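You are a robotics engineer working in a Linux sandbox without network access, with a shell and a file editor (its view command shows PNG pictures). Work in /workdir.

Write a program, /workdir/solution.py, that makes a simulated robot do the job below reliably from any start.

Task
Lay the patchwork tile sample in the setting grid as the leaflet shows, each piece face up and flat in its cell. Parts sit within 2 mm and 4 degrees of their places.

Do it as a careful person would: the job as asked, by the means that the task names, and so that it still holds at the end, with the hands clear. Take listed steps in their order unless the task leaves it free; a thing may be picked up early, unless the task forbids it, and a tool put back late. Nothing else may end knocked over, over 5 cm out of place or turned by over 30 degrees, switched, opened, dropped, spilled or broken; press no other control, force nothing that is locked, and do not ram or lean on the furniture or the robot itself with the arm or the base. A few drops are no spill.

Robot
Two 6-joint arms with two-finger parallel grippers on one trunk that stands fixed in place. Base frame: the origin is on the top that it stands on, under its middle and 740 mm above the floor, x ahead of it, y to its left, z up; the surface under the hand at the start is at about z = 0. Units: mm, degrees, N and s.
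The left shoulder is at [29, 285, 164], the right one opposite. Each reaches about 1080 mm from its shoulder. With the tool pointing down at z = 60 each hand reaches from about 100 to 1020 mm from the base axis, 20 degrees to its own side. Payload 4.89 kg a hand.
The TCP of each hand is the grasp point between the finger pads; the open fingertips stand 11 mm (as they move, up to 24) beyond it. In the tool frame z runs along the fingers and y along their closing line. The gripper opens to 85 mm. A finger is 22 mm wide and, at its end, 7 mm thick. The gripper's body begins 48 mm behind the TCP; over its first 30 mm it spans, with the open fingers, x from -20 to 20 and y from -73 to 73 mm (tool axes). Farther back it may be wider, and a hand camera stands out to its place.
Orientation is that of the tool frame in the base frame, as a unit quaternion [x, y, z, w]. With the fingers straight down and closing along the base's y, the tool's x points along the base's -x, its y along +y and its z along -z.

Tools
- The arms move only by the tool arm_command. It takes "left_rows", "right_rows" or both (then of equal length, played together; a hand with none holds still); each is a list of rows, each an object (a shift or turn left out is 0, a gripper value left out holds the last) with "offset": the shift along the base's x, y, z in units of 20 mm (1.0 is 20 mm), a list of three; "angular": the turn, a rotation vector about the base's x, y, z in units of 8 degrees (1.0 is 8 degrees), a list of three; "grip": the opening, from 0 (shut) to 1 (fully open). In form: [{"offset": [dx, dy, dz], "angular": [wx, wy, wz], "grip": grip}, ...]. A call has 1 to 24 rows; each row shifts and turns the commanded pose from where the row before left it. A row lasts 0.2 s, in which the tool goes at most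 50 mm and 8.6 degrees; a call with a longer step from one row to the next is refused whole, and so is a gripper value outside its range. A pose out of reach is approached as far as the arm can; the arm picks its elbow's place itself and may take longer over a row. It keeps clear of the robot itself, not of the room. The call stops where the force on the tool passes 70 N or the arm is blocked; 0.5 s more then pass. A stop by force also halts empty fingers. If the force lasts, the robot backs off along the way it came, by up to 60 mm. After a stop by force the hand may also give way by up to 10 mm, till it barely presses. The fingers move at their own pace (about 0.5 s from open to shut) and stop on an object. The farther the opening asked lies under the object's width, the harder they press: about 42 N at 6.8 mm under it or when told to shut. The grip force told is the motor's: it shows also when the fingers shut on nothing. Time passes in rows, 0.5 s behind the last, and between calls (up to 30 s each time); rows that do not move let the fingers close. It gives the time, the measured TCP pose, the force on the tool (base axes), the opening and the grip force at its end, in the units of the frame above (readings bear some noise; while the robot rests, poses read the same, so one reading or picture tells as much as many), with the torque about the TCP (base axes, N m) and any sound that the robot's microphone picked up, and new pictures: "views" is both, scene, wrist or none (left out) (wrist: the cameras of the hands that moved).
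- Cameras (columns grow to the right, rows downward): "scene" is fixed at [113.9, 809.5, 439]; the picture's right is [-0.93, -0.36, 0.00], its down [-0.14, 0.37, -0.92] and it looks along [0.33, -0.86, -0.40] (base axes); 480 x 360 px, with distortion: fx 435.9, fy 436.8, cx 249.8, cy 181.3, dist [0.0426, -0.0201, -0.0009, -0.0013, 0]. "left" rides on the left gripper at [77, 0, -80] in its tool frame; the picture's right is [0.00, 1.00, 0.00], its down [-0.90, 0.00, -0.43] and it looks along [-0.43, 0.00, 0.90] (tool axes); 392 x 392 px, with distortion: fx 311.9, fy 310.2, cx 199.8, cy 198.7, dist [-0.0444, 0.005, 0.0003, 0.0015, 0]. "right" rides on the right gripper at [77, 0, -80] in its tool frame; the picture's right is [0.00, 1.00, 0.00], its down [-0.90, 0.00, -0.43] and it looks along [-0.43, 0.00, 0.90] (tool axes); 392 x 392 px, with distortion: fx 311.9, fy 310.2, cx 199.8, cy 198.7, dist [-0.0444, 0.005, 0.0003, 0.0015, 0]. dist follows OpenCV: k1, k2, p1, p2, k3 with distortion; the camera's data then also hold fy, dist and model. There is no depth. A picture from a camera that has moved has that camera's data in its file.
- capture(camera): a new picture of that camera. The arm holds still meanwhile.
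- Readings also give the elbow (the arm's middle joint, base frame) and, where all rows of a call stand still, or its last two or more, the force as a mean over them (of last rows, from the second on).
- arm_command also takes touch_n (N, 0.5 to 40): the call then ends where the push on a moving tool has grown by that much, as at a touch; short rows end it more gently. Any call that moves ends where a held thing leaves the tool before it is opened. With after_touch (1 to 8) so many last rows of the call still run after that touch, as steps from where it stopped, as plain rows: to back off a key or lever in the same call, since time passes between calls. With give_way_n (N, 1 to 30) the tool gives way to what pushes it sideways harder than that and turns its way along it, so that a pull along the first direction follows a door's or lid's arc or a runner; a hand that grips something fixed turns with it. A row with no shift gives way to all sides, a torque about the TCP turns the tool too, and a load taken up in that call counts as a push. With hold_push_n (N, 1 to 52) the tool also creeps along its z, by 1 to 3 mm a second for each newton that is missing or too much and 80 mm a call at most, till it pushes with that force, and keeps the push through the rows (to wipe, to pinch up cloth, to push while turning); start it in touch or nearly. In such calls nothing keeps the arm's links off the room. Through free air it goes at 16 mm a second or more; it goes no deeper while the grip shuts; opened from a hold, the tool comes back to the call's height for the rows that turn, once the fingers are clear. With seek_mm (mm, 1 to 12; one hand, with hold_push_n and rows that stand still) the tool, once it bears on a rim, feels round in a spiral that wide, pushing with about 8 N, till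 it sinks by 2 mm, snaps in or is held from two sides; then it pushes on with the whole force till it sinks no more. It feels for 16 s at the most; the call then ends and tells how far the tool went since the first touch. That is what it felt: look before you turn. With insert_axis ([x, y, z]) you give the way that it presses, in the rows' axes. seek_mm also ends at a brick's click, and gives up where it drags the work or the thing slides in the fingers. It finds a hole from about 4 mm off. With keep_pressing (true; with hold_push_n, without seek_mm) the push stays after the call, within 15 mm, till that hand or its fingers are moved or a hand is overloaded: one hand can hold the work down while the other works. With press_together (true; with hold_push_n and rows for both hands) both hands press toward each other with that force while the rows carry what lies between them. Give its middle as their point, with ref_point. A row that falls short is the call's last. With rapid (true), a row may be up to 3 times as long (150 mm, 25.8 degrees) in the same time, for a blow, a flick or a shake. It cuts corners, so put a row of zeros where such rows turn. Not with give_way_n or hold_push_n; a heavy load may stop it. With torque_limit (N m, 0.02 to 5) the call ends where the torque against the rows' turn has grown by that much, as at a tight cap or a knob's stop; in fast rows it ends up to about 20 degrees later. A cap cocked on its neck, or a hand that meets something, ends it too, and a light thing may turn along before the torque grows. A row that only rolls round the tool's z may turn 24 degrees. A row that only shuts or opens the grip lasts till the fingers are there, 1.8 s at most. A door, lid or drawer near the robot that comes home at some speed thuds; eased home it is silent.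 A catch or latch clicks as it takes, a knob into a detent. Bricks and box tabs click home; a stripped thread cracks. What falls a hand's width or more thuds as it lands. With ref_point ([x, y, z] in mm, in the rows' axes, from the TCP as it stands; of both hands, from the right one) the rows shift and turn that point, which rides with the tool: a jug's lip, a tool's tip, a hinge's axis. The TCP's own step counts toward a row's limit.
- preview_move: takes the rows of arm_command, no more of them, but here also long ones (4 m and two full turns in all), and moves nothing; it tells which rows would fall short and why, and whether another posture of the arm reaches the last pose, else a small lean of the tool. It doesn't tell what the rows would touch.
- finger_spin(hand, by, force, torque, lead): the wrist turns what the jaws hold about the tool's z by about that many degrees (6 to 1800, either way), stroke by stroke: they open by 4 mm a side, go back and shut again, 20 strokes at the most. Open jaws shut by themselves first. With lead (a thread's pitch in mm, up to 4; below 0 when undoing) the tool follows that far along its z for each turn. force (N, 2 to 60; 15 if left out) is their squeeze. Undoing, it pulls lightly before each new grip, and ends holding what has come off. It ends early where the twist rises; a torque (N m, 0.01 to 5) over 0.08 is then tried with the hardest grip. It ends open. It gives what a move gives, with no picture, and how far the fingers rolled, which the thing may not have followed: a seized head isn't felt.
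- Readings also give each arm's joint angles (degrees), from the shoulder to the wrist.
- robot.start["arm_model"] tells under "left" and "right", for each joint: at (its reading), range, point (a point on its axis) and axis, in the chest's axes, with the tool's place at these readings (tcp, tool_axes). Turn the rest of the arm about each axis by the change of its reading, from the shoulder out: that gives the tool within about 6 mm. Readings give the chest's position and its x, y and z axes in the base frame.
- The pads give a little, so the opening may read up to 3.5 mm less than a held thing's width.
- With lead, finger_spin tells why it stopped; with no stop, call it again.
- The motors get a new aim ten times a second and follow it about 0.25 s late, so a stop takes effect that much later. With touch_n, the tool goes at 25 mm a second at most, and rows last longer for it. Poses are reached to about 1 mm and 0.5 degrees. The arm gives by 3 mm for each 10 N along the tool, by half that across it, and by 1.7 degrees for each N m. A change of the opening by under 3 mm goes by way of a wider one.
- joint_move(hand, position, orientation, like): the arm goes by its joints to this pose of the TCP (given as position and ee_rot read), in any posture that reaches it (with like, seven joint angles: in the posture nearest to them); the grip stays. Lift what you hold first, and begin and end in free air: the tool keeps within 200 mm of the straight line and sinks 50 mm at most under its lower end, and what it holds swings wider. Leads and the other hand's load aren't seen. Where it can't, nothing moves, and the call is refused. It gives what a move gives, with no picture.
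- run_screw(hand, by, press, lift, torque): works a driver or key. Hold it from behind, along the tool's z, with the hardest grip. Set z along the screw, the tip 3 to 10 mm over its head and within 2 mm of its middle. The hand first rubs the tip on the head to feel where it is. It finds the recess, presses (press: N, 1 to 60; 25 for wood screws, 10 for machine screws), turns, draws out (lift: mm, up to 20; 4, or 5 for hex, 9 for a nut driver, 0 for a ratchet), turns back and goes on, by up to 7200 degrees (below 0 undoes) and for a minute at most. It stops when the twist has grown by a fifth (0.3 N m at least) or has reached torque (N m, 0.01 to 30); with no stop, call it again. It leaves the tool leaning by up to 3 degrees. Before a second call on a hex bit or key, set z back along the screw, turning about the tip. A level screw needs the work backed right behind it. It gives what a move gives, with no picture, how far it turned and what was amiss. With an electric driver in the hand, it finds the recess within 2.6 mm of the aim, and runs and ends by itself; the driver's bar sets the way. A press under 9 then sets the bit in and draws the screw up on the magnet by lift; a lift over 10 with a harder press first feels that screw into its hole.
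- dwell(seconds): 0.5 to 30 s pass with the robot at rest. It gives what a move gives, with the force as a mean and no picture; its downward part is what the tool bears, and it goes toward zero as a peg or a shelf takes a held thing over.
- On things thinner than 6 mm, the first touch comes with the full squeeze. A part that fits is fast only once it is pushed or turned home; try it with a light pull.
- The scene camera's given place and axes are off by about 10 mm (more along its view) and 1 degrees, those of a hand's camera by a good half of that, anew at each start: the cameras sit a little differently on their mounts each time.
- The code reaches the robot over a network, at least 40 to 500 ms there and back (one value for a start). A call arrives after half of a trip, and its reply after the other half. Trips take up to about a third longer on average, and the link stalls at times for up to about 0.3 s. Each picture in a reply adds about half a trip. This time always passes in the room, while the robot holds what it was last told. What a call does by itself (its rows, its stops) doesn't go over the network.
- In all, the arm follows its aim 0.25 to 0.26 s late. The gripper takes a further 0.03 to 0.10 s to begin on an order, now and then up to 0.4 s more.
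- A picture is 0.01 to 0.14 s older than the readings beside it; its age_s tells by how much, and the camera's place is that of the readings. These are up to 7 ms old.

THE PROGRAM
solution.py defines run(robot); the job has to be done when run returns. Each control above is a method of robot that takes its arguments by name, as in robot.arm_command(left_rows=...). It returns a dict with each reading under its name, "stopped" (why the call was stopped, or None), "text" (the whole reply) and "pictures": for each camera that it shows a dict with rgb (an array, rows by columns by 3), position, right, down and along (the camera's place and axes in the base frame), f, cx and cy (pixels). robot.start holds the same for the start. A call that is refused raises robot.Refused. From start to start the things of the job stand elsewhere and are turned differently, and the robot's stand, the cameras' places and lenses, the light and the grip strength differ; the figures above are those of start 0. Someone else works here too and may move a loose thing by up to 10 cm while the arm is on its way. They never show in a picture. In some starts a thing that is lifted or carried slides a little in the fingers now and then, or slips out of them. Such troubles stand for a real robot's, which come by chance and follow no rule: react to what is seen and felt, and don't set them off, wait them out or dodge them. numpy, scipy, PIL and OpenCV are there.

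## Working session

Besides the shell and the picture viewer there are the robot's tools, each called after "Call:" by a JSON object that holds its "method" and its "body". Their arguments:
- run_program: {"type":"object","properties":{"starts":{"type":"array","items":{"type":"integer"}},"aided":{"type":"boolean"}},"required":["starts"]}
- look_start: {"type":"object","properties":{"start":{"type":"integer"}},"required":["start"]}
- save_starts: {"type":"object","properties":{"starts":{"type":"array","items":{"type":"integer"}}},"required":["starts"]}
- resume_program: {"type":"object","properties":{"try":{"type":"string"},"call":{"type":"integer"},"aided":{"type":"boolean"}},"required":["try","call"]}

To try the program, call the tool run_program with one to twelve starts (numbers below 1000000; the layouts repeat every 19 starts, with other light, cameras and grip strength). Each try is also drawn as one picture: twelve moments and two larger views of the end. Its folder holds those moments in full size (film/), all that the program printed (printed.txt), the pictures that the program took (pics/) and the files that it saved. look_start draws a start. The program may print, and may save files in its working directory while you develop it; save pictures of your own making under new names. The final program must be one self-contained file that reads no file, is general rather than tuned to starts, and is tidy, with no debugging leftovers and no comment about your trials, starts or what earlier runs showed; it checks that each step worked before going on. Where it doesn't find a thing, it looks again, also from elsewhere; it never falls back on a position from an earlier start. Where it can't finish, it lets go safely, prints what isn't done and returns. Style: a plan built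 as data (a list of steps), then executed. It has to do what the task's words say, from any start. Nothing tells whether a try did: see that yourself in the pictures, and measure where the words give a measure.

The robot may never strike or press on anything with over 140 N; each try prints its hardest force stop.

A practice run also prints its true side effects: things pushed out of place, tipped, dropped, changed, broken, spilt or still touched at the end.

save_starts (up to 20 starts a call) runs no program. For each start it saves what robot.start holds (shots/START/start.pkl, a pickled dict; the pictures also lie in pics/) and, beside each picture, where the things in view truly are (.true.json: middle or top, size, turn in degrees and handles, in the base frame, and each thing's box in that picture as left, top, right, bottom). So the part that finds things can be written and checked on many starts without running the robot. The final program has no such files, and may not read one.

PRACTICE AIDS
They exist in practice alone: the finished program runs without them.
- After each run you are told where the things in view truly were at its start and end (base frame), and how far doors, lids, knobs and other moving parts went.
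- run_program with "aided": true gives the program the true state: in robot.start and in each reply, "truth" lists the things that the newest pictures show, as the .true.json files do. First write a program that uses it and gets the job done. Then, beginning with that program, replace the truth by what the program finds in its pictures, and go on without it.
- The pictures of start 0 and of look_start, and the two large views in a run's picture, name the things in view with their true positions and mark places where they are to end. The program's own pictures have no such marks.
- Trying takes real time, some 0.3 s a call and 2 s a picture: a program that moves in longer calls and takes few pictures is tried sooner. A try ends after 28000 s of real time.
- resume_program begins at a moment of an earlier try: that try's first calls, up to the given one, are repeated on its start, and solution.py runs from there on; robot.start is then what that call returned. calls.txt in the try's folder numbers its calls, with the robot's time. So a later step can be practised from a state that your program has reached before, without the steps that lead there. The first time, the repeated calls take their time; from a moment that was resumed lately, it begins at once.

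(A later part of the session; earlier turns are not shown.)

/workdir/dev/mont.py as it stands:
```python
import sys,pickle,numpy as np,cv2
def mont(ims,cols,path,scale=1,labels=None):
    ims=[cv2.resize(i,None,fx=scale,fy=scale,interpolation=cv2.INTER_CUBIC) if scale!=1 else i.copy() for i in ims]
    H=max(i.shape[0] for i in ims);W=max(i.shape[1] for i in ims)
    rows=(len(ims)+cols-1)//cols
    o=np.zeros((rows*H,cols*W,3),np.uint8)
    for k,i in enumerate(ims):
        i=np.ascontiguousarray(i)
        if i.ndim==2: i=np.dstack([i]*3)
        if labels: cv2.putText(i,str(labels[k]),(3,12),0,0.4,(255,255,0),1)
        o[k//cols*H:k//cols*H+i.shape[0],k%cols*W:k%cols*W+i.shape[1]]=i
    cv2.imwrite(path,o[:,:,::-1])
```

```bash
cd /workdir; cat dev/footer.py dev/stress.py dev/rl.py dev/build.sh
```

```text
# ======== dev instrumentation
import pickle, time, traceback, builtins
np.set_printoptions(precision=1,suppress=True,linewidth=220)
LOG=[]; TXT=[]; TRUTH=[]; NSET=[]; JOB=[]; NCALL=[0]
def say(*a): TXT.append(' '.join(map(str,a)))
def print(*a):
    say('!!',*a,'#',NCALL[0])
    if a[0].split(':')[0] in [s.place for s in PLAN]: NSET.append(a[0])
    else: builtins.print(*[x[:70] for x in a])
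def _wrap(cls,name,after):
    f=getattr(cls,name)
    def g(self,*a,**k):
        r=f(self,*a,**k); after(self,r,*a,**k); return r
    setattr(cls,name,g)
def _kind(t): return {'border':'strip'}.get(t['name'].split()[0],t['name'].split()[0])
def _err(kind,pose):
    c=[t for t in TRUTH if _kind(t)==kind and 'centre' in t]
    if not c: return ''
    t=min(c,key=lambda t:np.linalg.norm(np.array(t['centre'])[:2]-pose[:2]))
    mid=pose[:3]-7*axes_of(pose[3:])[:,2]
    return 'err '+str(np.r_[mid-t['centre'],wrap(pose[3]-t['yaw'],90)] if 'yaw' in t else mid-t['centre'])+(f' TILT {t["tilt"]}' if t.get('tilt',0)>2 else '')
def _look(self,v):
    v.n=len(LOG); LOG.append(dict(cam=self.name,pic=v.picture,mount=self.mount.copy(),wood=self.wood,opening=self.opening,pose=self.pose.copy(),truth=list(TRUTH),tag=[f.name for f in traceback.extract_stack()[-5:-2]]))
_wrap(Arm,'look',_look)
def _play(self,r,poses,opening=None,**k):
    if not r and k.get('touch_n')==4: say('  touched',poses[-1],self.pose,str(self.stopped)[:150])
    if not r and 'touch_n' not in k: say('  astray',self.name,poses[-1],self.pose,str(self.stopped)[:70])
    if 'hold_push_n' in k: say('  stir',poses[0],self.pose)
_wrap(Arm,'play',_play)
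_wrap(Job,'__init__',lambda s,r,rb:JOB.append(s))
_wrap(Job,'calibrate',lambda s,r:say('cal',s.arm.name,s.arm.mount,s.arm.bias,np.round(s.bench.grid,2).tolist()))
_wrap(Job,'survey',lambda s,r:(say('leaflet',s.bench.leaflet,len(s.bench.loose),[(p.kind,*map(int,p.pose[:4]),round(float(p.certainty),1)) for p in s.bench.loose]),LOG.append(dict(tag=['bare'],bare=s.bench.bare.copy()))))
_wrap(Job,'choose_grip',lambda s,r,p,b:say(' grip',p.kind,s.arm.name,r[0].pose,'turn',r[0].turn,'shift',r[0].shift,'open',round(r[0].opening),'sq',r[0].square,'room',round(r[0].room),'cost',round(r[0].cost,1),'legs',len(r[1]),'#',NCALL[0]))
_wrap(Job,'take',lambda s,r,p,b:say(' took',p.pose,round(float(p.certainty),2),'w',s.arm.opening,_err(p.kind,p.pose)))
_wrap(Job,'put_down',lambda s,r,*a:say(' set down',s.bench.loose[-1].pose,'tool',s.arm.aim[3:],'doubt',s.bench.loose[-1].doubtful))
def _study(s,r,p):
    say(' study',p.kind,r,p.pose,round(float(p.certainty),2),'pic',len(LOG)-1,_err(p.kind,p.pose))
    for l in LOG[-3:]:
        if 'study' in l['tag']: l['fit']=(p.kind,p.pose.copy(),'study')
_wrap(Job,'study',_study)
_wrap(Job,'drag',lambda s,r,p,sh:say(' drag',p.kind,sh))
_wrap(Job,'inspect',lambda s,r:say('INSPECT',[x.place for x in r]))
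_wrap(Bench,'changes',lambda s,r,a,v,k:say('  changes pic',v.n,[(*map(int,p.pose[:4]),round(float(p.certainty),1)) for p in r]))
_wrap(Bench,'strangers',lambda s,r,v,*a:say('  strangers pic',v.n,[(*map(int,p.pose),round(float(p.certainty),1)) for p in r]))
_wrap(Job,'feel_top',lambda s,r,*a:say(' top',round(r,2)))
_wrap(Job,'lay',lambda s,r,st:say('LAID',st.place,'t',round(time.time()-T0),'#',NCALL[0]))
_cert=certainty
def certainty(view,kind,pose,**k):
    r=_cert(view,kind,pose,**k); who=traceback.extract_stack(limit=2)[0].name
    if who in('confirm','put_in','seat'):
        say('   ',who,'pic',view.n,pose,round(float(r),2),*(('inhand',(pose[:3]-view.tool_place)@view.tool_axes) if who=='put_in' else ()),_err(kind,pose))
        LOG[view.n]['fit']=(kind,pose.copy(),who)
    return r
class _Spy:
    def __init__(self,r): self.r=r; self.start=r.start; self.Refused=r.Refused
    def __getattr__(self,n):
        def f(**k):
            NCALL[0]+=1
            r=getattr(self.r,n)(**k)
            if n=='capture': TRUTH[:]=r.get('truth') or []
            return r
        return f
def _verdict():
    j=JOB[0]
    if not TRUTH or j.bench.grid is None: return
    ALL=[]
    try:
        for dy in (-70,70):
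            j.travel(camera_at(np.r_[j.bench.grid[:2]+[0,dy],215],0,CAMERA_SLANT),opening=85); j.arm.look(); ALL+=TRUTH
        j.park()
    except Setback: return
    bad=[];worst=np.zeros(3)
    for st in PLAN:
        c=j.bench.cell(st); T=[t for t in ALL if _kind(t)==st.kind and 'centre' in t]
        t=min(T,key=lambda t:np.linalg.norm(np.array(t['centre'])[:2]-c[:2]),default=None)
        e=np.array([np.linalg.norm(np.array(t['centre'])[:2]-c[:2]),abs(t['centre'][2]-25),abs(wrap(t.get('yaw',0),90))+t.get('tilt',0)]) if t else np.full(3,99.)
        if (e>[1.9,0.6,3.5]).any(): bad.append((st.place,e))
        else: worst=np.maximum(worst,e)
    builtins.print('VERDICT',len(bad),'bad',[b[0] for b in bad[:2]],'worst',worst); say('VERDICT',bad,worst)
_run=run
def run(robot):
    global T0
    T0=time.time()
    try: _run(_Spy(robot)); _verdict()
    except Exception: say(traceback.format_exc()); raise
    finally:
        builtins.print(len(NSET),'setbacks')
        pickle.dump(LOG,open('log.pkl','wb')); open('trace.txt','w').write('\n'.join(TXT)+'\n')

RNG=np.random.default_rng(int(time.time()*1000)%2**32); NDROP=[0]
_move=Job.move
def _smove(self,*poses,**k):
    who=traceback.extract_stack(limit=2)[0].name; arm=self.arm
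    if not(self.hold and who=='put_in' and NDROP[0]<MAXDROP and RNG.random()<PDROP[self.hold.kind if self.hold.kind not in FACES else 'tile']): return _move(self,*poses,**k)
    NDROP[0]+=1; start=arm.pose; path=along(np.vstack([arm.aim,*poses]),20,4); g=self.bench.gap_to_grid(path)
    wild=RNG.random()<PWILD
    w=np.where(g>60,1.0,.001) if wild else np.exp(-((g-5)/25)**2)+.25
    i=RNG.choice(len(path),p=w/w.sum()); _move(self,*path[1:i+1:2],path[i]); width=self.hold.width
    if wild:
        ang=(0,RNG.choice([-45,45])) if self.hold.kind=='strip' else (RNG.uniform(50,80),0)
        self.travel(np.r_[arm.aim[:2],RNG.uniform(90,130),arm.aim[3],ang])
    hold,self.hold=self.hold,None
    arm.play(np.vstack([arm.aim,*path[i+1:i+7:2]]) if not wild else arm.aim[None].copy(),width+25); arm.go(raised(arm.aim,25)); arm.grip(width-5)
    self.hold=hold; say('DROPPED',hold.kind,'wild' if wild else '',path[i][:2]); self.check_hold(start)
Job.move=_smove
MAXDROP,PWILD,PDROP=8,.3,dict(tile=.3,strip=.45,corner=.45)
import sys,glob,pickle;sys.path.insert(0,'dev')
from mont import mont
for f in ('a_base','a2_find','b_arm','c_bench','d_job'): exec(open(f'src/{f}.py').read())
np.set_printoptions(precision=2,suppress=True,linewidth=200)
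cv2.setNumThreads(1)
_L={}
def log(run):
    if run not in _L: _L[run]=pickle.load(open(glob.glob(f'runs/{run}/log.pkl')[0],'rb'))
    return _L[run]
def view(run,n):
    l=log(run)[n]; return View(l['pic'],l['mount'],l['opening'],l['wood'])
def draw(v,kind,p,k=2,pad=25,crop=True):
    lines=box_edges(SIZES[kind])[0][edge_weights(v,SIZES[kind],p[None])[0]>0]
    uv=v.project(placed(lines,p[None])[0])
    im=cv2.resize((v.rgb*(0.6+0.4*v.valid[...,None])).astype(np.uint8),None,fx=k,fy=k,interpolation=cv2.INTER_CUBIC)
    for q in uv.reshape(-1,2): cv2.circle(im,tuple(np.int32((q+.5)*k)),1,(255,0,0),-1)
    if not crop: return im
    lo=np.maximum(0,np.int32((uv.min((0,1))-pad)*k));hi=np.int32((uv.max((0,1))+pad)*k)
    return im[lo[1]:hi[1],lo[0]:hi[0]]
def show(run,ns,k=1.5,cols=4,crop=True,pad=25):
    ims=[]
    for n in ns:
        r,n=n if isinstance(n,tuple) else (run,n)
        v=view(r,n); f=log(r)[n].get('fit')
        ims.append(draw(v,f[0],f[1],k,pad,crop) if f else cv2.resize(v.rgb.astype(np.uint8),None,fx=min(k,1),fy=min(k,1)))
    mont(ims,cols,'tmp/a.png',labels=ns)
if __name__=='__main__':
    show(sys.argv[1],list(map(int,sys.argv[3:])),float(sys.argv[2]))
#!/bin/bash
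cd /workdir; cat src/a_base.py src/a2_find.py src/b_arm.py src/c_bench.py src/d_job.py > solution.py
[ "$1" = dev ] && cat dev/footer.py >> solution.py
python3 -m py_compile solution.py && wc -l solution.py
```

```bash
cd /workdir; ls runs/022_start7; awk '/LAID near row, right/{f=1} f' runs/022_start7/trace.txt | cut -c1-230 | head -120
```

```text
calls.txt
film
film.png
log.pkl
pics
printed.txt
solution.py
trace.txt
LAID near row, right t 1231 # 445
 grip strip right [ 381.7 -348.6   30.5    0.1    0.     0. ] turn 0 shift 0 open 37 sq True room 18 cost 0.2 legs 1 # 449
    confirm pic 91 [ 381.9 -349.    19.8    0.1    0.     0. ] 1.69 err [-0.1  0.  -0.2  0.1]
    confirm pic 92 [ 382.1 -349.    20.2    0.2    0.     0. ] 1.56 err [ 0.1 -0.   0.2  0.2]
 took [ 382.2 -349.    20.     0.1    0.     0. ] 1.56 w 24.1 err [ 0.2 -0.   0.   0.1]
DROPPED strip  [ 393.  -312.4]
!! far border: the strip piece slipped from the fingers # 461
  strangers pic 93 [(393, -315, 21, 11, 0, 0, 1.6), (393, -316, 24, 11, 0, 0, 1.6), (355, -253, 39, 0, 0, 0, 1.4), (355, -252, 36, 0, 0, 0, 1.4), (377, -402, 35, 0, 0, 12, 0.9), (359, -432, 10, 0, 2, -1, 0.8), (370, -429, 18, 0, 0
 study strip True [ 393.3 -316.4   22.8   11.1   -1.     6.3] 1.64 pic 96 err [ 0.3  0.4 -0.1  0.1] TILT 7
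 grip strip right [ 393.3 -316.4   34.7   11.1    0.     0. ] turn 0 shift 0 open 38 sq False room 7 cost 11.6 legs 1 # 474
  astray right [ 393.3 -316.4   73.7   11.1    0.     0. ] [ 393.8 -316.1   73.6   11.4   -0.     0.3] stopped in row 6 (right hand): the held thing left the tool; the comma
!! far border: the strip piece slipped from the fingers # 479
  strangers pic 97 [(393, -317, 21, 11, 0, 0, 1.6), (387, -318, 33, 11, -15, 10, 1.6), (393, -317, 24, 12, 0, 0, 1.6), (357, -248, 29, 0, 0, 0, 1.4), (368, -255, 49, 0, 0, 0, 1.2), (378, -400, 35, 0, 0, 13, 0.9), (372, -428, 18, 0
 study strip True [ 393.3 -318.1   22.7   11.5   -0.7    6.3] 1.61 pic 100 err [ 0.2  0.7 -0.3  0.5] TILT 6
 grip strip right [ 393.3 -318.1   34.6   11.5    0.     0. ] turn 0 shift 0 open 38 sq False room 9 cost 11.6 legs 1 # 492
 took [ 393.3 -318.1   22.7   11.5   -0.7    6.3] 1.61 w 24.6 err [ 0.2  0.7 -0.3  0.5] TILT 6
 set down [153.2 -89.9  17.   59.8   0.    0. ] tool [60.  -0.1  0.1] doubt False
 grip strip right [153.2 -89.9  28.9  59.8   0.    0. ] turn 0 shift 0 open 37 sq True room 42 cost 0.1 legs 2 # 503
    confirm pic 101 [152.8 -90.4  14.3  59.9   0.    0. ] 1.48 err [-0.2  0.6  0.3 -0.1]
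    confirm pic 102 [153.  -90.3  14.2  60.    0.    0. ] 1.44 err [-0.   0.7  0.2 -0. ]
 took [153.  -90.3  14.   60.    0.    0. ] 1.44 w 23.9 err [-0.   0.7  0.  -0. ]
DROPPED strip  [ 445.  -138.1]
!! far border: the strip piece slipped from the fingers # 515
  strangers pic 103 [(352, -64, 34, 0, 0, 0, 1.2), (260, -149, 31, 90, 0, 0, 1.1), (353, -67, 44, 0, 0, 0, 1.1)]
 study strip True [351.5 -52.5   5.    0.6   0.1 -87.3] 1.24 pic 106 err [-93.4  79.5 -22.3   0.6]
 top 18.0
  stir [351.5 -59.7  41.8   0.7  -0.1   0.2] [256.  -62.   42.    0.7  -1.    0.1]
 drag strip [-100.    -1.1    0.     0.     0.     0. ]
 study strip True [295.2 -57.4  16.5   5.    1.5  10.8] 1.24 pic 109 err [-131.1   73.9  -17.4    1. ]
 top 18.3
  stir [294.7 -58.1  42.1   5.    0.2   0.2] [256.9 -60.9  41.9   5.   -0.1   0.5]
 drag strip [-39.8  -3.5   0.    0.    0.    0. ]
 study strip True [295.3 -57.2  16.3   5.1   1.3  11.4] 1.24 pic 112 err [-131.    74.1  -17.6    1.1]
 top 18.0
  stir [294.5 -57.2  41.8   5.3   0.2  -0.1] [256.2 -60.3  41.9   5.3  -0.1  -0. ]
 drag strip [-39.8  -3.6   0.    0.    0.    0. ]
 study strip True [295.1 -57.5  16.4   4.9   0.8  12. ] 1.24 pic 115 err [-131.1   73.9  -17.4    0.9]
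 top 18.2
  stir [294.1 -57.7  42.    4.9  -0.2   0.1] [256.1 -61.3  42.    4.9  -0.5   0.2]
 drag strip [-39.9  -3.4   0.    0.    0.    0. ]
 study strip True [295.3 -57.3  16.5   4.9   1.   13.8] 1.24 pic 118 err [-131.    74.3  -17.3    0.9]
 grip strip right [295.3 -57.3  28.4   4.9   0.    0. ] turn 0 shift 0 open 34 sq False room -54 cost 73.4 legs 1 # 595
  touched [295.3 -57.3  28.4   4.9   0.    0. ] [294.  -57.2  55.    4.6   0.   -0.3] stopped in row 1 (right hand): the force on the tool changed by as much as was asked; the commanded pose now lies on the row's line, as far alon
!! far border: the fingers do not get down beside the strip piece # 599
 study strip True [328.2 -49.4   8.5   4.8  -0.9 -88.3] 1.24 pic 121 err [-97.2  73.7 -18.7   0.8]
 grip strip right [329.8 -56.6  36.5   4.8  10.    0. ] turn 0 shift 0 open 22 sq False room -48 cost 84.1 legs 1 # 610
  touched [329.8 -56.6  36.5   4.8  10.    0. ] [333.3 -55.5  51.1   4.7   9.9  -0.1] stopped in row 3 (right hand): the force on the tool changed by as much as was asked; the commanded pose now lies on the row's line, as far alon
!! far border: the fingers do not get down beside the strip piece # 614
 study strip True [326.  -49.5   5.6   5.    1.9 -88.6] 1.24 pic 124 err [-99.4  73.5 -21.6   1. ]
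 grip strip right [329.5 -56.5  34.2   5.   20.    0. ] turn 0 shift 0 open 22 sq False room -48 cost 97.2 legs 1 # 625
  touched [329.5 -56.5  34.2   5.   20.    0. ] [337.1 -56.6  58.2   5.1  19.9   0.1] stopped in row 2 (right hand): the force on the tool changed by as much as was asked; the commanded pose now lies on the row's line, as far alon
!! far border: the fingers do not get down beside the strip piece # 629
 study strip True [322.8 -50.1   6.7   4.9  -0.8 -88.3] 1.24 pic 127 err [-102.6   72.9  -20.5    0.9]
 grip strip right [327.2 -57.1  35.2   4.9  30.    0. ] turn 0 shift 0 open 22 sq False room -49 cost 110.5 legs 1 # 640
  touched [327.2 -57.1  35.2   4.9  30.    0. ] [337.6 -54.7  51.6   5.   30.2   0. ] stopped in row 2 (right hand): the force on the tool changed by as much as was asked; the commanded pose now lies on the row's line, as far alon
!! far border: the fingers do not get down beside the strip piece # 644
 study strip True [314.8 -50.7   9.    5.    1.4 -88. ] 1.24 pic 130 err [-110.6   72.4  -18.2    1. ]
 grip strip right [315.7 -58.   35.6   5.    0.    0. ] turn 0 shift 0 open 22 sq False room -49 cost 123.0 legs 1 # 655
  touched [315.7 -58.   35.6   5.    0.    0. ] [316.2 -57.1  56.    5.   -0.3  -0.4] stopped in row 2 (right hand): the force on the tool changed by as much as was asked; the commanded pose now lies on the row's line, as far alon
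!! far border: the fingers do not get down beside the strip piece # 659
 study strip True [322.8 -49.9   6.8   4.7  -0.2 -88.2] 1.24 pic 133 err [-102.6   73.1  -20.4    0.7]
 grip strip right [330.6 -56.7  34.3   4.7  40.    0. ] turn 0 shift 0 open 22 sq False room -48 cost 135.8 legs 1 # 670
  touched [330.6 -56.7  34.3   4.7  40.    0. ] [343.2 -53.6  50.6   4.5  40.2  -0.1] stopped in row 2 (right hand): the force on the tool changed by as much as was asked; the commanded pose now lies on the row's line, as far alon
!! far border: the fingers do not get down beside the strip piece # 674
 study strip True [327.7 -49.5   9.3   4.8  -0.9 -86.7] 1.24 pic 136 err [-97.7  73.6 -18.1   0.8]
 grip strip right [329.3 -57.1  37.2   4.8  10.    0. ] turn 0 shift 0 open 22 sq False room -49 cost 148.4 legs 1 # 685
  touched [329.3 -57.1  37.2   4.8  10.    0. ] [333.  -57.3  57.4   4.9  10.   -0.1] stopped in row 2 (right hand): the force on the tool changed by as much as was asked; the commanded pose now lies on the row's line, as far alon
!! far border: the fingers do not get down beside the strip piece # 689
 study strip True [327.7 -49.4   9.1   4.8  -0.8 -87.8] 1.24 pic 139 err [-97.7  73.6 -18.2   0.8]
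 grip strip right [330.6 -56.7  37.7   4.8  20.    0. ] turn 0 shift 0 open 22 sq False room -48 cost 161.4 legs 1 # 700
  touched [330.6 -56.7  37.7   4.8  20.    0. ] [336.4 -54.9  57.9   4.9  19.9  -0.1] stopped in row 2 (right hand): the force on the tool changed by as much as was asked; the commanded pose now lies on the row's line, as far alon
!! far border: the fingers do not get down beside the strip piece # 704
 study strip True [318.9 -50.2  30.7   5.2   1.4 -61.6] 1.24 pic 142 err [-106.6   73.7    0.3    1.2]
 grip strip right [260.4 -67.4  54.2  -9.8   0.    0. ] turn -15 shift -60 open 43 sq False room 196 cost 127.0 legs 1 # 718
!! far border: the fingers did not close on the strip piece alone # 723
 study strip True [324.9 -49.    4.6   4.6  -1.  -87.7] 1.24 pic 145 err [-100.5   74.   -22.7    0.6]
 grip strip right [329.  -55.1  33.   19.6  30.    0. ] turn 15 shift 0 open 34 sq False room -56 cost 176.9 legs 1 # 734
  touched [329.  -55.1  33.   19.6  30.    0. ] [342.5 -49.6  57.2  19.8  29.8  -0.1] stopped in row 1 (right hand): the force on the tool changed by as much as was asked; the commanded pose now lies on the row's line, as far alon
!! far border: the fingers do not get down beside the strip piece # 738
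 study strip True [327.3 -60.5  12.8   5.3   0.   85.2] 1.24 pic 148 err [-99.3  76.5 -14.7   1.3]
 grip strip right [315.9 -50.7  38.2 170.3  50.    0. ] turn 165 shift 0 open 35 sq False room -51 cost 189.6 legs 1 # 749
  touched [315.9 -50.7  38.2 170.3  50.    0. ] [304.8 -48.3  48.7 170.2  50.2  -0. ] stopped in row 3 (right hand): the force on the tool changed by as much as was asked; the commanded pose now lies on the row's line, as far alon
!! far border: the fingers do not get down beside the strip piece # 752
 study strip True [302.7 -52.1   7.7   4.8   1.5 -89. ] 1.24 pic 151 err [-122.7   71.   -19.5    0.8]
 grip strip right [310.5 -56.7  35.2  19.8  40.    0. ] turn 15 shift 0 open 34 sq False room -58 cost 190.0 legs 1 # 764
  touched [310.5 -56.7  35.2  19.8  40.    0. ] [327.2 -51.2  56.6  19.7  39.8  -0.5] stopped in row 2 (right hand): the force on the tool changed by as much as was asked; the commanded pose now lies on the row's line, as far alon
!! far border: the fingers do not get down beside the strip piece # 768
 study strip True [323.8 -49.9  35.6   5.2   0.7 -67.4] 1.24 pic 154 err [-101.7   73.7    5.9    1.2]
 grip strip right [326.  -60.5  60.2  20.2  10.    0. ] turn 15 shift 0 open 47 sq False room 196 cost 146.5 legs 1 # 782
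!! far border: the fingers did not close on the strip piece alone # 787
 study strip True [307.6 -62.3  15.4   5.    0.1  89.8] 1.24 pic 157 err [-119.    74.7  -11.6    1. ]
 grip strip right [249.7 -60.9  44.4 -10.   20.    0. ] turn -15 shift -60 open 34 sq False room 10 cost 176.8 legs 1 # 801
  touched [249.7 -60.9  44.4 -10.   20.    0. ] [255.7 -61.4  57.7  -9.8  20.    0. ] stopped in row 3 (right hand): the force on the tool changed by as much as was asked; the commanded pose now lies on the row's line, as far alon
!! far border: the fingers do not get down beside the strip piece # 805
 study strip True [354.8 -47.6   7.5   4.5  -1.5 -89.9] 1.24 pic 160 err [-70.6  75.4 -19.5   0.5]
 grip strip right [341.8 -59.3  31.  199.5  60.    0. ] turn 195 shift 0 open 34 sq False room -62 cost 214.6 legs 2 # 819
  touched [341.8 -59.3  31.  199.5  60.    0. ] [311.  -70.4  52.7 200.2  60.4   1.1] stopped in row 1 (right hand): the force on the tool changed by as much as was asked; the commanded pose now lies on the row's line, as far alon
!! far border: the fingers do not get down beside the strip piece # 822
 study strip True [310.  -66.2   6.4   5.2   0.3  87.4] 1.24 pic 163 err [-116.6   70.7  -21.     1.2]
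 grip strip right [313.3 -59.4  34.7  -9.8  30.    0. ] turn -15 shift 0 open 35 sq False room -58 cost 217.4 legs 1 # 837
  touched [313.3 -59.4  34.7  -9.8  30.    0. ] [325.5 -61.1  57.3 -10.   29.8  -0.3] stopped in row 2 (right hand): the force on the tool changed by as much as was asked; the commanded pose now lies on the row's line, as far alon
!! far border: the fingers do not get down beside the strip piece # 841
!! Stopped: far border: too many setbacks. # 841
!! Not done: strip, far border; strip, left border; strip, right border; strip, near border; corner, far left corner; corner, far right corner; corner, near left corner; corner, near right corner # 844
VERDICT [('far row, left', array([22.9,  0. ,  5. ])), ('far row, middle', array([19.6,  0. ,  5. ])), ('far row, right', array([16.1,  0. ,  5. ])), ('middle row, left', array([23.2,  0. ,  5. ])), ('centre', array([18.4,  0. ,  
```

```bash
cd /workdir; echo 17; grep -n -A30 DROPPED runs/022_start17/trace.txt | cut -c1-200 | tail -75
```

```text
17
16:DROPPED flower wild [111.7 119.4]
17-!! far row, middle: the flower piece slipped from the fingers # 123
18-  strangers pic 34 []
19-  strangers pic 35 []
20-  strangers pic 36 []
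21-  changes pic 36 []
22-  strangers pic 37 []
23-  changes pic 37 []
24-  strangers pic 38 []
25-  changes pic 38 []
26-  strangers pic 39 []
27-  changes pic 39 []
28-  strangers pic 40 []
29-  changes pic 40 []
30-  strangers pic 41 []
31-  strangers pic 42 []
32-  strangers pic 43 []
33-  strangers pic 44 []
34-  strangers pic 45 []
35-  strangers pic 46 []
36-  strangers pic 47 []
37-  strangers pic 48 []
38-  changes pic 48 []
39-  strangers pic 49 []
40-  changes pic 49 []
41-  strangers pic 50 []
42-  changes pic 50 []
43-  strangers pic 51 []
44-  changes pic 51 []
45-  strangers pic 52 []
46-  changes pic 52 []
--
72:DROPPED diamond wild [313.9  35.2]
73-!! far row, right: the diamond piece slipped from the fingers # 264
74-  strangers pic 71 [(307, 38, 40, 45, 0, 0, 1.7), (306, 39, 43, 44, 0, 0, 1.7), (295, -3, 32, 45, 0, 0, 0.9)]
75- study diamond True [306.6  39.2  40.2  48.1  -9.6 -10.8] 1.71 pic 74 err [-0.6  0.2 -0.5  0.1] TILT 15
76- grip diamond left [315.5  30.7  51.6 -41.9   0.    0. ] turn -90 shift -12.5 open 66 sq False room 196 cost 14.0 legs 1 # 277
77- took [306.6  39.2  40.2  48.1  -9.6 -10.8] 1.71 w 51.8 err [-0.6  0.2 -0.5  0.1] TILT 15
78- set down [351.8 198.2  17.   48.4   0.    0. ] tool [-41.6  10.1  -0. ] doubt False
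79- grip diamond left [351.8 198.2  26.1 -41.6   0.    0. ] turn -90 shift 0 open 63 sq True room 19 cost 0.4 legs 2 # 288
80-    confirm pic 75 [351.2 198.6  20.2  46.6   0.    0. ] 1.77 err [-0.8 -0.4  0.2 -0.4]
81-    confirm pic 76 [351.1 198.9  20.8  46.6   0.    0. ] 1.74 err [-0.9 -0.1  0.8 -0.4]
82- took [351.4 198.6  20.   46.5   0.    0. ] 1.74 w 50.0 err [-0.6 -0.4  0.  -0.5]
83-    put_in pic 77 [354.3 -58.9  56.1   0.1   0.4  -0.1] 1.63 inhand [-0.2  0.   8.3] err [0.3 0.1 0.1 0.1]
84-    seat pic 78 [354.1 -58.7  32.8  -0.    0.    0. ] 1.73 err [-0.9  0.3  0.8 -0. ]
85- top 31.9
86-LAID far row, right t 1058 # 310
87- grip diamond left [  30.7  292.1   26.6 -138.4   40.     0. ] turn -180 shift 0 open 63 sq False room 184 cost 15.8 legs 2 # 314
88-    confirm pic 79 [ 32.9 294.9  15.9  41.6   0.    0. ] 1.75 err [-0.1 -1.1  1.9 -0.4]
89-    confirm pic 80 [ 32.8 295.1  15.6  41.6   0.    0. ] 1.74 err [-0.2 -0.9  1.6 -0.4]
90- took [ 33.1 295.2  14.   41.6   0.    0. ] 1.74 w 50.0 err [ 0.1 -0.8  0.  -0.4]
91- set down [323.9 207.4  17.   41.7   0.    0. ] tool [-138.3   40.    -0.1] doubt False
92- grip diamond left [323.9 207.4  26.1 -48.3   0.    0. ] turn -90 shift 0 open 63 sq True room 29 cost 0.5 legs 2 # 329
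93-    confirm pic 81 [323.8 207.4  20.4  41.8   0.    0. ] 1.77 err [-0.2 -0.6  0.4 -0.2]
94-    confirm pic 82 [323.8 207.5  20.7  41.7   0.    0. ] 1.75 err [-0.2 -0.5  0.7 -0.3]
95- took [324.1 207.2  20.   41.7   0.    0. ] 1.75 w 49.9 err [ 0.1 -0.8  0.  -0.3]
96-    put_in pic 83 [300.8  48.9  56.1  -0.3   0.6  -0.1] 1.63 inhand [-0.3  0.   8.6] err [ 0.7 -0.1  0.1 -0.3]
97-    seat pic 84 [299.2  49.1  32.7   0.1   0.    0. ] 1.75 err [-0.8  0.1  0.7  0.1]
98- top 32.1
99-LAID middle row, left t 1152 # 351
100- grip scroll left [574.8 451.4  23.1  14.8   0.    0. ] turn 0 shift 0 open 63 sq True room 59 cost 0.1 legs 3 # 352
101-    confirm pic 85 [575.1 450.9  13.2  14.8   0.    0. ] 1.59 err [ 0.1 -0.1 -0.8 -0.2]
102-    confirm pic 86 [575.  450.8  14.2  14.8   0.    0. ] 1.57 err [-0.  -0.2  0.2 -0.2]
```

```bash
cd /workdir; echo 13; awk '/LAID left border/{f=1} f' runs/022_start13/trace.txt | grep -v "^    confirm" | cut -c1-170 | head -70
```

```text
13
LAID left border t 1585 # 575
 grip strip right [ 386.8 -462.7   30.7   -2.6    0.     0. ] turn -180 shift 0 open 37 sq True room 18 cost 0.5 legs 2 # 576
 took [ 386.6 -461.8   20.   177.4    0.     0. ] 1.61 w 24.2 err [-0.4  0.2  0.   0.4]
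DROPPED strip  [ 369.9 -288.2]
!! right border: the strip piece slipped from the fingers # 589
  strangers pic 119 [(356, -249, 28, 0, 0, 0, 1.4), (340, -255, 47, 0, 0, 0, 1.3)]
 study strip True [ 373.5 -246.9   23.9   -0.4   -0.6  -11.6] 1.4 pic 122 err [ 3.5 50.7  5.1 14.6] TILT 90
 top 18.1
  stir [ 374.3 -248.    41.9   -0.2    0.1    0.2] [ 353.2 -250.5   41.8    0.2   -0.3    0.2]
 drag strip [-23.4  -3.    0.    0.4   0.    0. ]
 study strip True [ 373.9 -246.8   23.4   -0.2   -0.4  -10.6] 1.4 pic 125 err [ 3.9 50.9  4.6 14.8] TILT 90
 top 18.1
  stir [ 372.3 -246.7   41.9   -0.     0.3    0. ] [ 351.5 -249.3   41.8   -0.    -0.2    0.1]
 drag strip [-23.8  -3.1   0.    0.2   0.    0. ]
 study strip True [ 373.6 -247.    24.1   -0.2   -0.4  -11.5] 1.4 pic 128 err [ 3.6 50.6  5.2 14.8] TILT 90
 top 18.1
  stir [ 372.8 -246.1   41.9   -0.1   -0.    -0.2] [ 351.1 -249.2   41.9   -0.1   -0.3   -0.1]
 drag strip [-23.5  -2.9   0.    0.3   0.    0. ]
 study strip True [ 373.8 -246.9   23.8   -0.3   -0.6  -11.1] 1.4 pic 131 err [ 3.8 50.7  5.  14.7] TILT 90
 top 18.3
  stir [ 373.5 -246.5   42.1    0.     0.1    0. ] [ 351.6 -250.1   41.9    0.    -0.2    0. ]
 drag strip [-23.7  -3.    0.    0.3   0.    0. ]
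 study strip True [ 374.  -246.9   23.3   -0.1   -0.2  -11.1] 1.4 pic 134 err [ 4.1 50.7  4.4 14.9] TILT 90
 grip strip right [ 374.  -246.9   35.2   -0.1    0.     0. ] turn 0 shift 0 open 33 sq False room -59 cost 72.4 legs 1 # 668
  touched [ 374.  -246.9   35.2   -0.1    0.     0. ] [ 372.5 -246.4   55.3    0.1    0.    -0.2] stopped in row 2 (right hand): the force on the tool changed by as much 
!! right border: the fingers do not get down beside the strip piece # 671
 study strip True [ 352.9 -246.4   10.7   -0.    -0.9  -79.7] 1.4 pic 137 err [-17.1  45.7  -2.6  15. ] TILT 90
 grip strip right [ 353.9 -255.4   37.4   -0.    10.     0. ] turn 0 shift 0 open 25 sq False room -46 cost 85.5 legs 1 # 682
  touched [ 353.9 -255.4   37.4   -0.    10.     0. ] [ 356.4 -256.5   50.5    0.1   10.     0.2] stopped in row 3 (right hand): the force on the tool changed by as much 
!! right border: the fingers do not get down beside the strip piece # 685
 study strip True [ 373.9 -246.9   24.    -0.4   -0.4  -10.4] 1.4 pic 140 err [ 3.9 50.8  5.2 14.6] TILT 90
 grip strip right [ 376.3 -246.9   40.9   -0.4   20.     0. ] turn 0 shift 0 open 33 sq False room -59 cost 98.8 legs 1 # 696
  touched [ 376.3 -246.9   40.9   -0.4   20.     0. ] [ 382.3 -246.7   57.7   -0.3   20.     0.1] stopped in row 2 (right hand): the force on the tool changed by as much 
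!! right border: the fingers do not get down beside the strip piece # 700
 study strip True [ 353.2 -246.8   10.    -0.1   -0.9  -81.9] 1.4 pic 143 err [-16.8  45.3  -3.   14.9] TILT 90
 grip strip right [ 356.9 -255.4   37.5   -0.1   30.     0. ] turn 0 shift 0 open 24 sq False room -46 cost 111.5 legs 1 # 711
  touched [ 356.9 -255.4   37.5   -0.1   30.     0. ] [ 363.9 -255.2   50.9   -0.1   30.    -0. ] stopped in row 3 (right hand): the force on the tool changed by as much 
!! right border: the fingers do not get down beside the strip piece # 715
 study strip True [ 373.2 -246.9   23.9   -0.3   -0.5  -10.9] 1.4 pic 146 err [ 3.3 50.8  5.  14.7] TILT 90
 grip strip right [ 373.2 -246.9   38.8   -0.3    0.     0. ] turn 0 shift 0 open 33 sq False room -59 cost 124.4 legs 1 # 726
  touched [ 373.2 -246.9   38.8   -0.3    0.     0. ] [ 373.1 -247.1   55.2   -0.     0.    -0.1] stopped in row 3 (right hand): the force on the tool changed by as much 
!! right border: the fingers do not get down beside the strip piece # 729
 study strip True [ 352.9 -246.7   10.5   -0.1   -0.9  -81.6] 1.4 pic 149 err [-17.1  45.4  -2.5  14.9] TILT 90
 grip strip right [ 360.  -255.4   37.    -0.1   40.     0. ] turn 0 shift 0 open 24 sq False room -46 cost 136.8 legs 1 # 740
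  touched [ 360.  -255.4   37.    -0.1   40.     0. ] [ 370.5 -255.8   50.1   -0.2   39.8   -0.2] stopped in row 3 (right hand): the force on the tool changed by as much 
!! right border: the fingers do not get down beside the strip piece # 744
 study strip True [ 372.9 -247.    23.7   -0.4   -1.2  -10.4] 1.4 pic 152 err [ 3.  50.7  4.8 14.6] TILT 90
 grip strip right [ 374.1 -247.1   39.9   -0.4   10.     0. ] turn 0 shift 0 open 33 sq False room -58 cost 149.5 legs 1 # 755
  touched [ 374.1 -247.1   39.9   -0.4   10.     0. ] [ 377.1 -247.5   56.6   -0.6   10.1    0.2] stopped in row 2 (right hand): the force on the tool changed by as much 
!! right border: the fingers do not get down beside the strip piece # 758
 study strip True [ 352.3 -246.3    8.5    0.2    1.2  -80.9] 1.4 pic 155 err [-17.7  45.8  -4.6  15.2] TILT 90
 grip strip right [ 355.  -255.1   36.     0.2   20.     0. ] turn 0 shift 0 open 25 sq False room -46 cost 162.5 legs 1 # 769
  touched [ 355.  -255.1   36.     0.2   20.     0. ] [ 360.6 -255.    51.1    0.3   20.     0.2] stopped in row 3 (right hand): the force on the tool changed by as much 
!! right border: the fingers do not get down beside the strip piece # 773
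 study strip True [ 378.1 -246.     9.9    0.     0.6  -78.5] 1.4 pic 158 err [ 8.  46.2 -3.5 15. ] TILT 90
 grip strip right [ 382.1 -255.2   36.9    0.    30.     0. ] turn 0 shift 0 open 25 sq False room -46 cost 176.2 legs 1 # 784
  touched [ 382.1 -255.2   36.9    0.    30.     0. ] [ 391.2 -254.9   51.    -0.    30.    -0.1] stopped in row 3 (right hand): the force on the tool changed by as much 
!! right border: the fingers do not get down beside the strip piece # 788
 study strip True [ 354.7 -245.9   11.7   -0.2   -0.4  -77.3] 1.4 pic 161 err [-15.3  46.2  -1.9  14.8] TILT 90
 grip strip right [ 354.7 -255.4   36.7   -0.2    0.     0. ] turn 0 shift 0 open 26 sq False room -47 cost 188.7 legs 1 # 799
  touched [ 354.7 -255.4   36.7   -0.2    0.     0. ] [ 353.2 -254.9   50.    -0.     0.     0.1] stopped in row 3 (right hand): the force on the tool changed by as much 
!! right border: the fingers do not get down beside the strip piece # 802
 study strip True [ 373.1 -246.9   23.9   -0.3   -0.8  -10.5] 1.4 pic 164 err [ 3.2 50.8  5.  14.7] TILT 90
 grip strip right [ 380.4 -246.9   39.7   -0.3   40.     0. ] turn 0 shift 0 open 33 sq False room -59 cost 201.3 legs 1 # 813
  touched [ 380.4 -246.9   39.7   -0.3   40.     0. ] [ 394.1 -246.5   57.1   -0.2   40.     0.2] stopped in row 2 (right hand): the force on the tool changed by as much 
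!! right border: the fingers do not get down beside the strip piece # 817
 study strip True [ 352.5 -246.6    8.8   -0.     1.3  -81.3] 1.4 pic 167 err [-17.5  45.5  -4.2  15. ] TILT 90
 grip strip right [ 353.9 -255.3   35.8   -0.    10.     0. ] turn 0 shift 0 open 24 sq False room -46 cost 213.2 legs 1 # 828
  touched [ 353.9 -255.3   35.8   -0.    10.     0. ] [ 355.9 -254.9   50.7   -0.    10.    -0.1] stopped in row 3 (right hand): the force on the tool changed by as much 
!! right border: the fingers do not get down beside the strip piece # 831
```

```bash
cd /workdir; echo 5; grep -v "^    confirm\|^    put_in\|^    seat\|^ top 3[12]" runs/022_start5/trace.txt | awk '/DROPPED/{f=1} f'| cut -c1-175 | head -150
```

```text
5
DROPPED star wild [269.9 231. ]
!! far row, left: the star piece slipped from the fingers # 102
  strangers pic 30 []
  strangers pic 31 []
  strangers pic 32 []
  changes pic 32 []
  strangers pic 33 []
  changes pic 33 [(261, 235, 14, 46, 0.6)]
 study star False [261.9 235.5  14.   46.1   0.    0. ] 0.57 pic 36 err [ -2.1  -2.5 -24.    0.1] TILT 90
  strangers pic 37 []
  changes pic 37 [(251, 223, 14, 46, 0.5)]
 study star False [251.1 223.8  14.   46.2   0.    0. ] 0.47 pic 40 err [-12.9 -14.2 -24.    0.2] TILT 90
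  strangers pic 41 []
  changes pic 41 [(245, 237, 14, 46, 0.4)]
 study star False [245.8 237.5  14.   46.8   0.    0. ] 0.41 pic 44 err [-18.2  -0.5 -24.    0.8] TILT 90
  strangers pic 45 []
  changes pic 45 []
  strangers pic 46 []
  strangers pic 47 []
  strangers pic 48 []
  strangers pic 49 []
  strangers pic 50 []
  strangers pic 51 []
  strangers pic 52 []
  strangers pic 53 []
  changes pic 53 []
  strangers pic 54 []
  changes pic 54 []
  strangers pic 55 []
  changes pic 55 []
  strangers pic 56 []
  changes pic 56 []
  strangers pic 57 []
  changes pic 57 []
  strangers pic 58 []
  strangers pic 59 []
  strangers pic 60 []
  strangers pic 61 []
  strangers pic 62 []
  strangers pic 63 []
  strangers pic 64 []
 grip star left [446.1 413.7  28.8 -18.5   0.    0. ] turn -90 shift 0 open 63 sq True room 44 cost 0.6 legs 1 # 215
 took [446.9 413.8  20.   71.3   0.    0. ] 1.73 w 49.9 err [-0.1 -0.2  0.   0.3]
LAID far row, left t 890 # 235
 grip flower left [431.5 254.   28.   -0.2   0.    0. ] turn 0 shift 0 open 63 sq True room 26 cost 0.1 legs 2 # 236
 took [432.1 252.8  20.   -0.    0.    0. ] 1.68 w 49.9 err [ 0.1 -0.2  0.  -0. ]
LAID far row, middle t 943 # 259
 grip diamond left [157.  317.7  27.  -94.3  40.    0. ] turn -180 shift 0 open 63 sq False room 36 cost 15.9 legs 2 # 266
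 took [157.2 322.6  14.   85.8   0.    0. ] 1.75 w 49.9 err [ 0.2 -0.4  0.  -0.2]
 set down [170.4 153.7  17.   85.7   0.    0. ] tool [-94.4  40.   -0.2] doubt False
 grip diamond left [170.4 153.7  26.1  -4.3   0.    0. ] turn -90 shift 0 open 63 sq True room 18 cost 0.6 legs 2 # 280
 took [170.6 153.5  14.   85.8   0.    0. ] 1.74 w 49.8 err [-0.4 -0.5  0.  -0.2]
DROPPED diamond  [263.9  88.7]
!! far row, right: the diamond piece slipped from the fingers # 293
  strangers pic 77 [(265, 89, 37, -2, 0, 0, 1.8), (265, 89, 39, -2, 0, 0, 1.8)]
 study diamond True [265.1  89.2  36.7  87.7   0.6  -0.2] 1.76 pic 80 err [ 0.1  0.1 -0.3 -0.3]
 grip diamond left [265.1  89.2  45.8  -2.3   0.    0. ] turn -90 shift 0 open 63 sq True room 196 cost 0.7 legs 1 # 306
 took [264.7  89.3  37.5  87.9   0.    0. ] 1.74 w 50.1 err [-0.3  0.3  0.5 -0.1]
LAID far row, right t 1123 # 326
 grip diamond left [268.6 350.3  28.5  16.4  10.    0. ] turn 0 shift 0 open 63 sq True room 117 cost 1.3 legs 2 # 327
 took [268.9 352.   20.   16.6   0.    0. ] 1.73 w 50.3 err [-0.1 -0.   0.   0.6]
LAID middle row, left t 1180 # 350
 grip scroll left [632.5 449.4  23.1 -28.    0.    0. ] turn -90 shift 0 open 63 sq True room 108 cost 0.7 legs 3 # 351
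 took [632.8 449.3  14.   62.1   0.    0. ] 1.58 w 49.8 err [-0.2  0.3  0.   0.1]
LAID centre t 1240 # 375
 grip wheel left [145.8 237.4  26.7 -94.2  20.    0. ] turn -180 shift 0 open 63 sq False room 63 cost 13.3 legs 2 # 379
 took [145.6 239.3  14.   85.9   0.    0. ] 1.72 w 49.9 err [-0.4  0.3  0.  -0.1]
 set down [170.7 153.6  17.   86.    0.    0. ] tool [-94.   20.3   0. ] doubt False
 grip wheel left [170.7 153.6  26.1  -4.    0.    0. ] turn -90 shift 0 open 63 sq True room 42 cost 0.6 legs 2 # 393
 took [170.7 153.5  14.   86.    0.    0. ] 1.7 w 49.9 err [-0.3  0.5  0.   0. ]
LAID middle row, right t 1322 # 413
 grip flower left [553.7 338.   24.8  25.8   0.    0. ] turn 0 shift 0 open 63 sq True room 128 cost 0.7 legs 3 # 414
 took [554.8 337.8  14.   25.6   0.    0. ] 1.69 w 49.9 err [-0.2 -0.2  0.  -0.4]
LAID near row, left t 1382 # 442
 grip wheel left [360.4 288.   28.2 -28.8   0.    0. ] turn -90 shift 0 open 63 sq True room 77 cost 0.5 legs 2 # 443
 took [360.9 288.   20.   61.2   0.    0. ] 1.7 w 50.1 err [-0.1 -0.   0.   0.2]
LAID near row, middle t 1428 # 464
  strangers pic 107 []
  changes pic 107 [(272, 208, 14, 108, 0.6)]
 study star True [ 272.1  206.1    8.9  116.     4.5 -178.3] 0.57 pic 110 err [-0.  -0.3 -0.1  0. ] TILT 175
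 grip star left [270.3 210.6  31.1 -64.   50.    0. ] turn -180 shift 12.5 open 63 sq False room 5 cost 19.1 legs 2 # 478
 took [ 272.1  206.1    8.9  116.     4.5 -178.3] 0.57 w 50.7 err [-0.  -0.3 -0.1  0. ] TILT 175
  astray left [137.5 136.1  34.6  -4.1 -40.    0. ] [121.8 136.8  54.1  -3.8 -40.1  -0.2] stopped in row 23 (left hand): the held thing left the tool; the comma
!! near row, right: the star piece slipped from the fingers # 486
  strangers pic 111 []
  strangers pic 112 []
  strangers pic 113 []
  changes pic 113 [(158, 115, 14, 53, 0.7)]
 study star True [156.6 110.4  -0.1 141.2   0.2 179.7] 0.65 pic 116 err [-0.4  0.4 -0.1  0.2] TILT 180
 grip star left [163.3 104.9  23.2 -38.8  50.    0. ] turn -180 shift 0 open 63 sq False room 21 cost 16.4 legs 2 # 508
 took [156.6 110.4  -0.1 141.2   0.2 179.7] 0.65 w 49.8 err [-0.4  0.4 -0.1  0.2] TILT 180
 set down [152.9  -0.7  17.   73.4   0.    0. ] tool [-38.8 -39.8   0.4] doubt True
 study star True [158.2  -5.1  25.2  51.2   0.6  89.6] 1.0 pic 119 err [-0.3  0.3  0.2  0.2] TILT 90
 grip star left [152.7  -0.4  59.3 -38.8   0.    0. ] turn -90 shift 0 open 64 sq False room 93 cost 10.5 legs 1 # 531
 took [158.2  -5.1  25.2  51.2   0.6  89.6] 1.0 w 49.9 err [-0.3  0.3  0.2  0.2] TILT 90
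 set down [153.3   0.2  17.   51.1   0.    0. ] tool [-39.  -39.9   0.1] doubt True
 study star True [ 143.6    7.9   14.  -129.    -0.4    0.5] 1.0 pic 122 err [-0.4 -0.2  0.   0. ]
 grip star left [143.6   7.9  23.1 -39.    0.    0. ] turn 90 shift 0 open 63 sq True room 47 cost 0.4 legs 1 # 554
 took [ 143.6    7.9   14.  -129.     0.     0. ] 1.71 w 50.0 err [-0.4 -0.1  0.   0. ]
 top 35.4
  stir [296.3  -9.1  59.2 -89.9   0.    0. ] [295.9  -7.8  59.3 -92.8   0.2  -0. ]
 top 35.4
  stir [295.5  -9.6  59.2 -89.8   0.    0. ] [295.2  -9.2  57.1 -91.8   0.2  -0.4]
LAID near row, right t 1782 # 591
 grip strip right [ 389.6 -144.4   31.    -2.6    0.     0. ] turn -180 shift 0 open 37 sq True room 18 cost 0.4 legs 1 # 594
 took [ 389.7 -143.3   20.   177.3    0.     0. ] 1.51 w 24.0 err [-0.3 -0.3  0.   0.3]
DROPPED strip  [412.9 -58.2]
!! far border: the strip piece slipped from the fingers # 606
  strangers pic 131 [(417, -62, 37, 27, 0, 0, 1.6), (368, -54, 42, 1, 0, 0, 0.9)]
 study strip False [417.1 -62.8  37.5  27.7   0.    0. ] 1.55 pic 134 err [-0.9  0.2  0.5 -0.3]
  strangers pic 135 [(417, -63, 37, 27, 0, 0, 1.8), (417, -63, 37, 27, 0, 0, 1.8)]
  strangers pic 136 []
  changes pic 136 [(381, -71, 32, -152, 0.8)]
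 study strip True [ 417.6  -62.9   37.3 -152.1   -0.3    1. ] 0.82 pic 139 err [-0.4 -0.   0.3 -0.1]
 grip strip right [417.6 -62.9  49.2  27.9   0.    0. ] turn 180 shift 0 open 31 sq True room 196 cost 3.0 legs 1 # 634
 took [ 417.3  -63.3   36.9 -152.3    0.     0. ] 1.44 w 24.1 err [-0.7 -0.3 -0.1 -0.3]
LAID far border t 1980 # 656
 grip strip right [ 177.8 -205.2   28.2  105.9   10.     0. ] turn 0 shift 0 open 37 sq True room 46 cost 2.4 legs 2 # 663
 took [ 177.3 -205.7   14.   106.2    0.     0. ] 1.61 w 24.0 err [-0.7  0.3  0.   0.2]
DROPPED strip wild [ 175.1 -197.9]
!! left border: the strip piece slipped from the fingers # 679
  strangers pic 146 [(153, -196, 14, 109, 0, 0, 1.7)]
 study strip True [ 153.3 -196.9   14.2  109.1   -0.2   -1.5] 1.71 pic 149 err [0.5 0.2 0.2 0.1]
 grip strip right [ 153.  -195.8   27.4  109.1   10.     0. ] turn 0 shift 0 open 37 sq True room 43 cost 2.7 legs 1 # 698
 took [ 153.2 -196.7   14.   109.3    0.     0. ] 1.6 w 24.1 err [0.2 0.3 0.  0.3]
LAID left border t 2114 # 720
 grip strip right [ 384.4 -258.5   30.3   -2.6    0.     0. ] turn -180 shift 0 open 37 sq True room 17 cost 0.1 legs 2 # 721
 took [ 384.1 -257.3   20.   177.4    0.     0. ] 1.54 w 24.0 err [-0.9 -0.3  0.   0.4]
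DROPPED strip  [ 377.4 -182.1]
!! right border: the strip piece slipped from the fingers # 733
  strangers pic 156 [(378, -181, 34, 178, 0, 0, 1.7)]
 study strip True [ 378.4 -181.2   33.4  178.3    0.4   -1.5] 1.68 pic 159 err [-0.6 -0.1 -0.6  0.3]
 grip strip right [ 378.4 -181.2   45.3   -1.7    0.     0. ] turn -180 shift 0 open 37 sq True room 196 cost 0.6 legs 1 # 746
 took [ 378.3 -181.    34.1  178.3    0.     0. ] 1.53 w 24.1 err [-0.7  0.   0.1  0.3]
DROPPED strip  [367.7 -68.7]
!! right border: the strip piece slipped from the fingers # 759
  strangers pic 162 [(368, -68, 37, 0, 0, 0, 1.5), (371, -70, 45, 0, 0, 0, 1.2)]
 study strip True [367.9 -69.   37.1   0.2  -0.2  -2.2] 1.48 pic 165 err [-1.1 -0.2  0.1  0.2]
 grip strip right [367.9 -69.   49.    0.2   0.    0. ] turn 0 shift 0 open 38 sq True room 196 cost 1.0 legs 1 # 772
 took [368.  -69.1  37.3   0.3   0.    0. ] 1.47 w 24.1 err [-1.  -0.1  0.3  0.3]
 top 35.4
  stir [350.7 -49.6  59.2  -0.1   0.1   0.1] [349.1 -48.6  58.4  -1.1   0.1   0.1]
LAID right border t 2354 # 805
 grip strip right [ 381.8 -315.2   30.8   -2.6    0.     0. ] turn -180 shift 0 open 37 sq True room 68 cost 0.0 legs 2 # 806
 took [ 381.4 -314.1   20.   177.4    0.     0. ] 1.53 w 23.6 err [-0.6 -0.1  0.   0.4]
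 top 34.5
  stir [255.   45.7  58.3  90.2   0.1  -0.2] [254.   46.5  58.6  88.9  -0.1  -0.2]
 top 34.7
  stir [255.5  44.8  58.5  90.2   0.4   0.1] [255.2  43.9  58.3  89.2  -0.1   0.2]
 top 34.6
```

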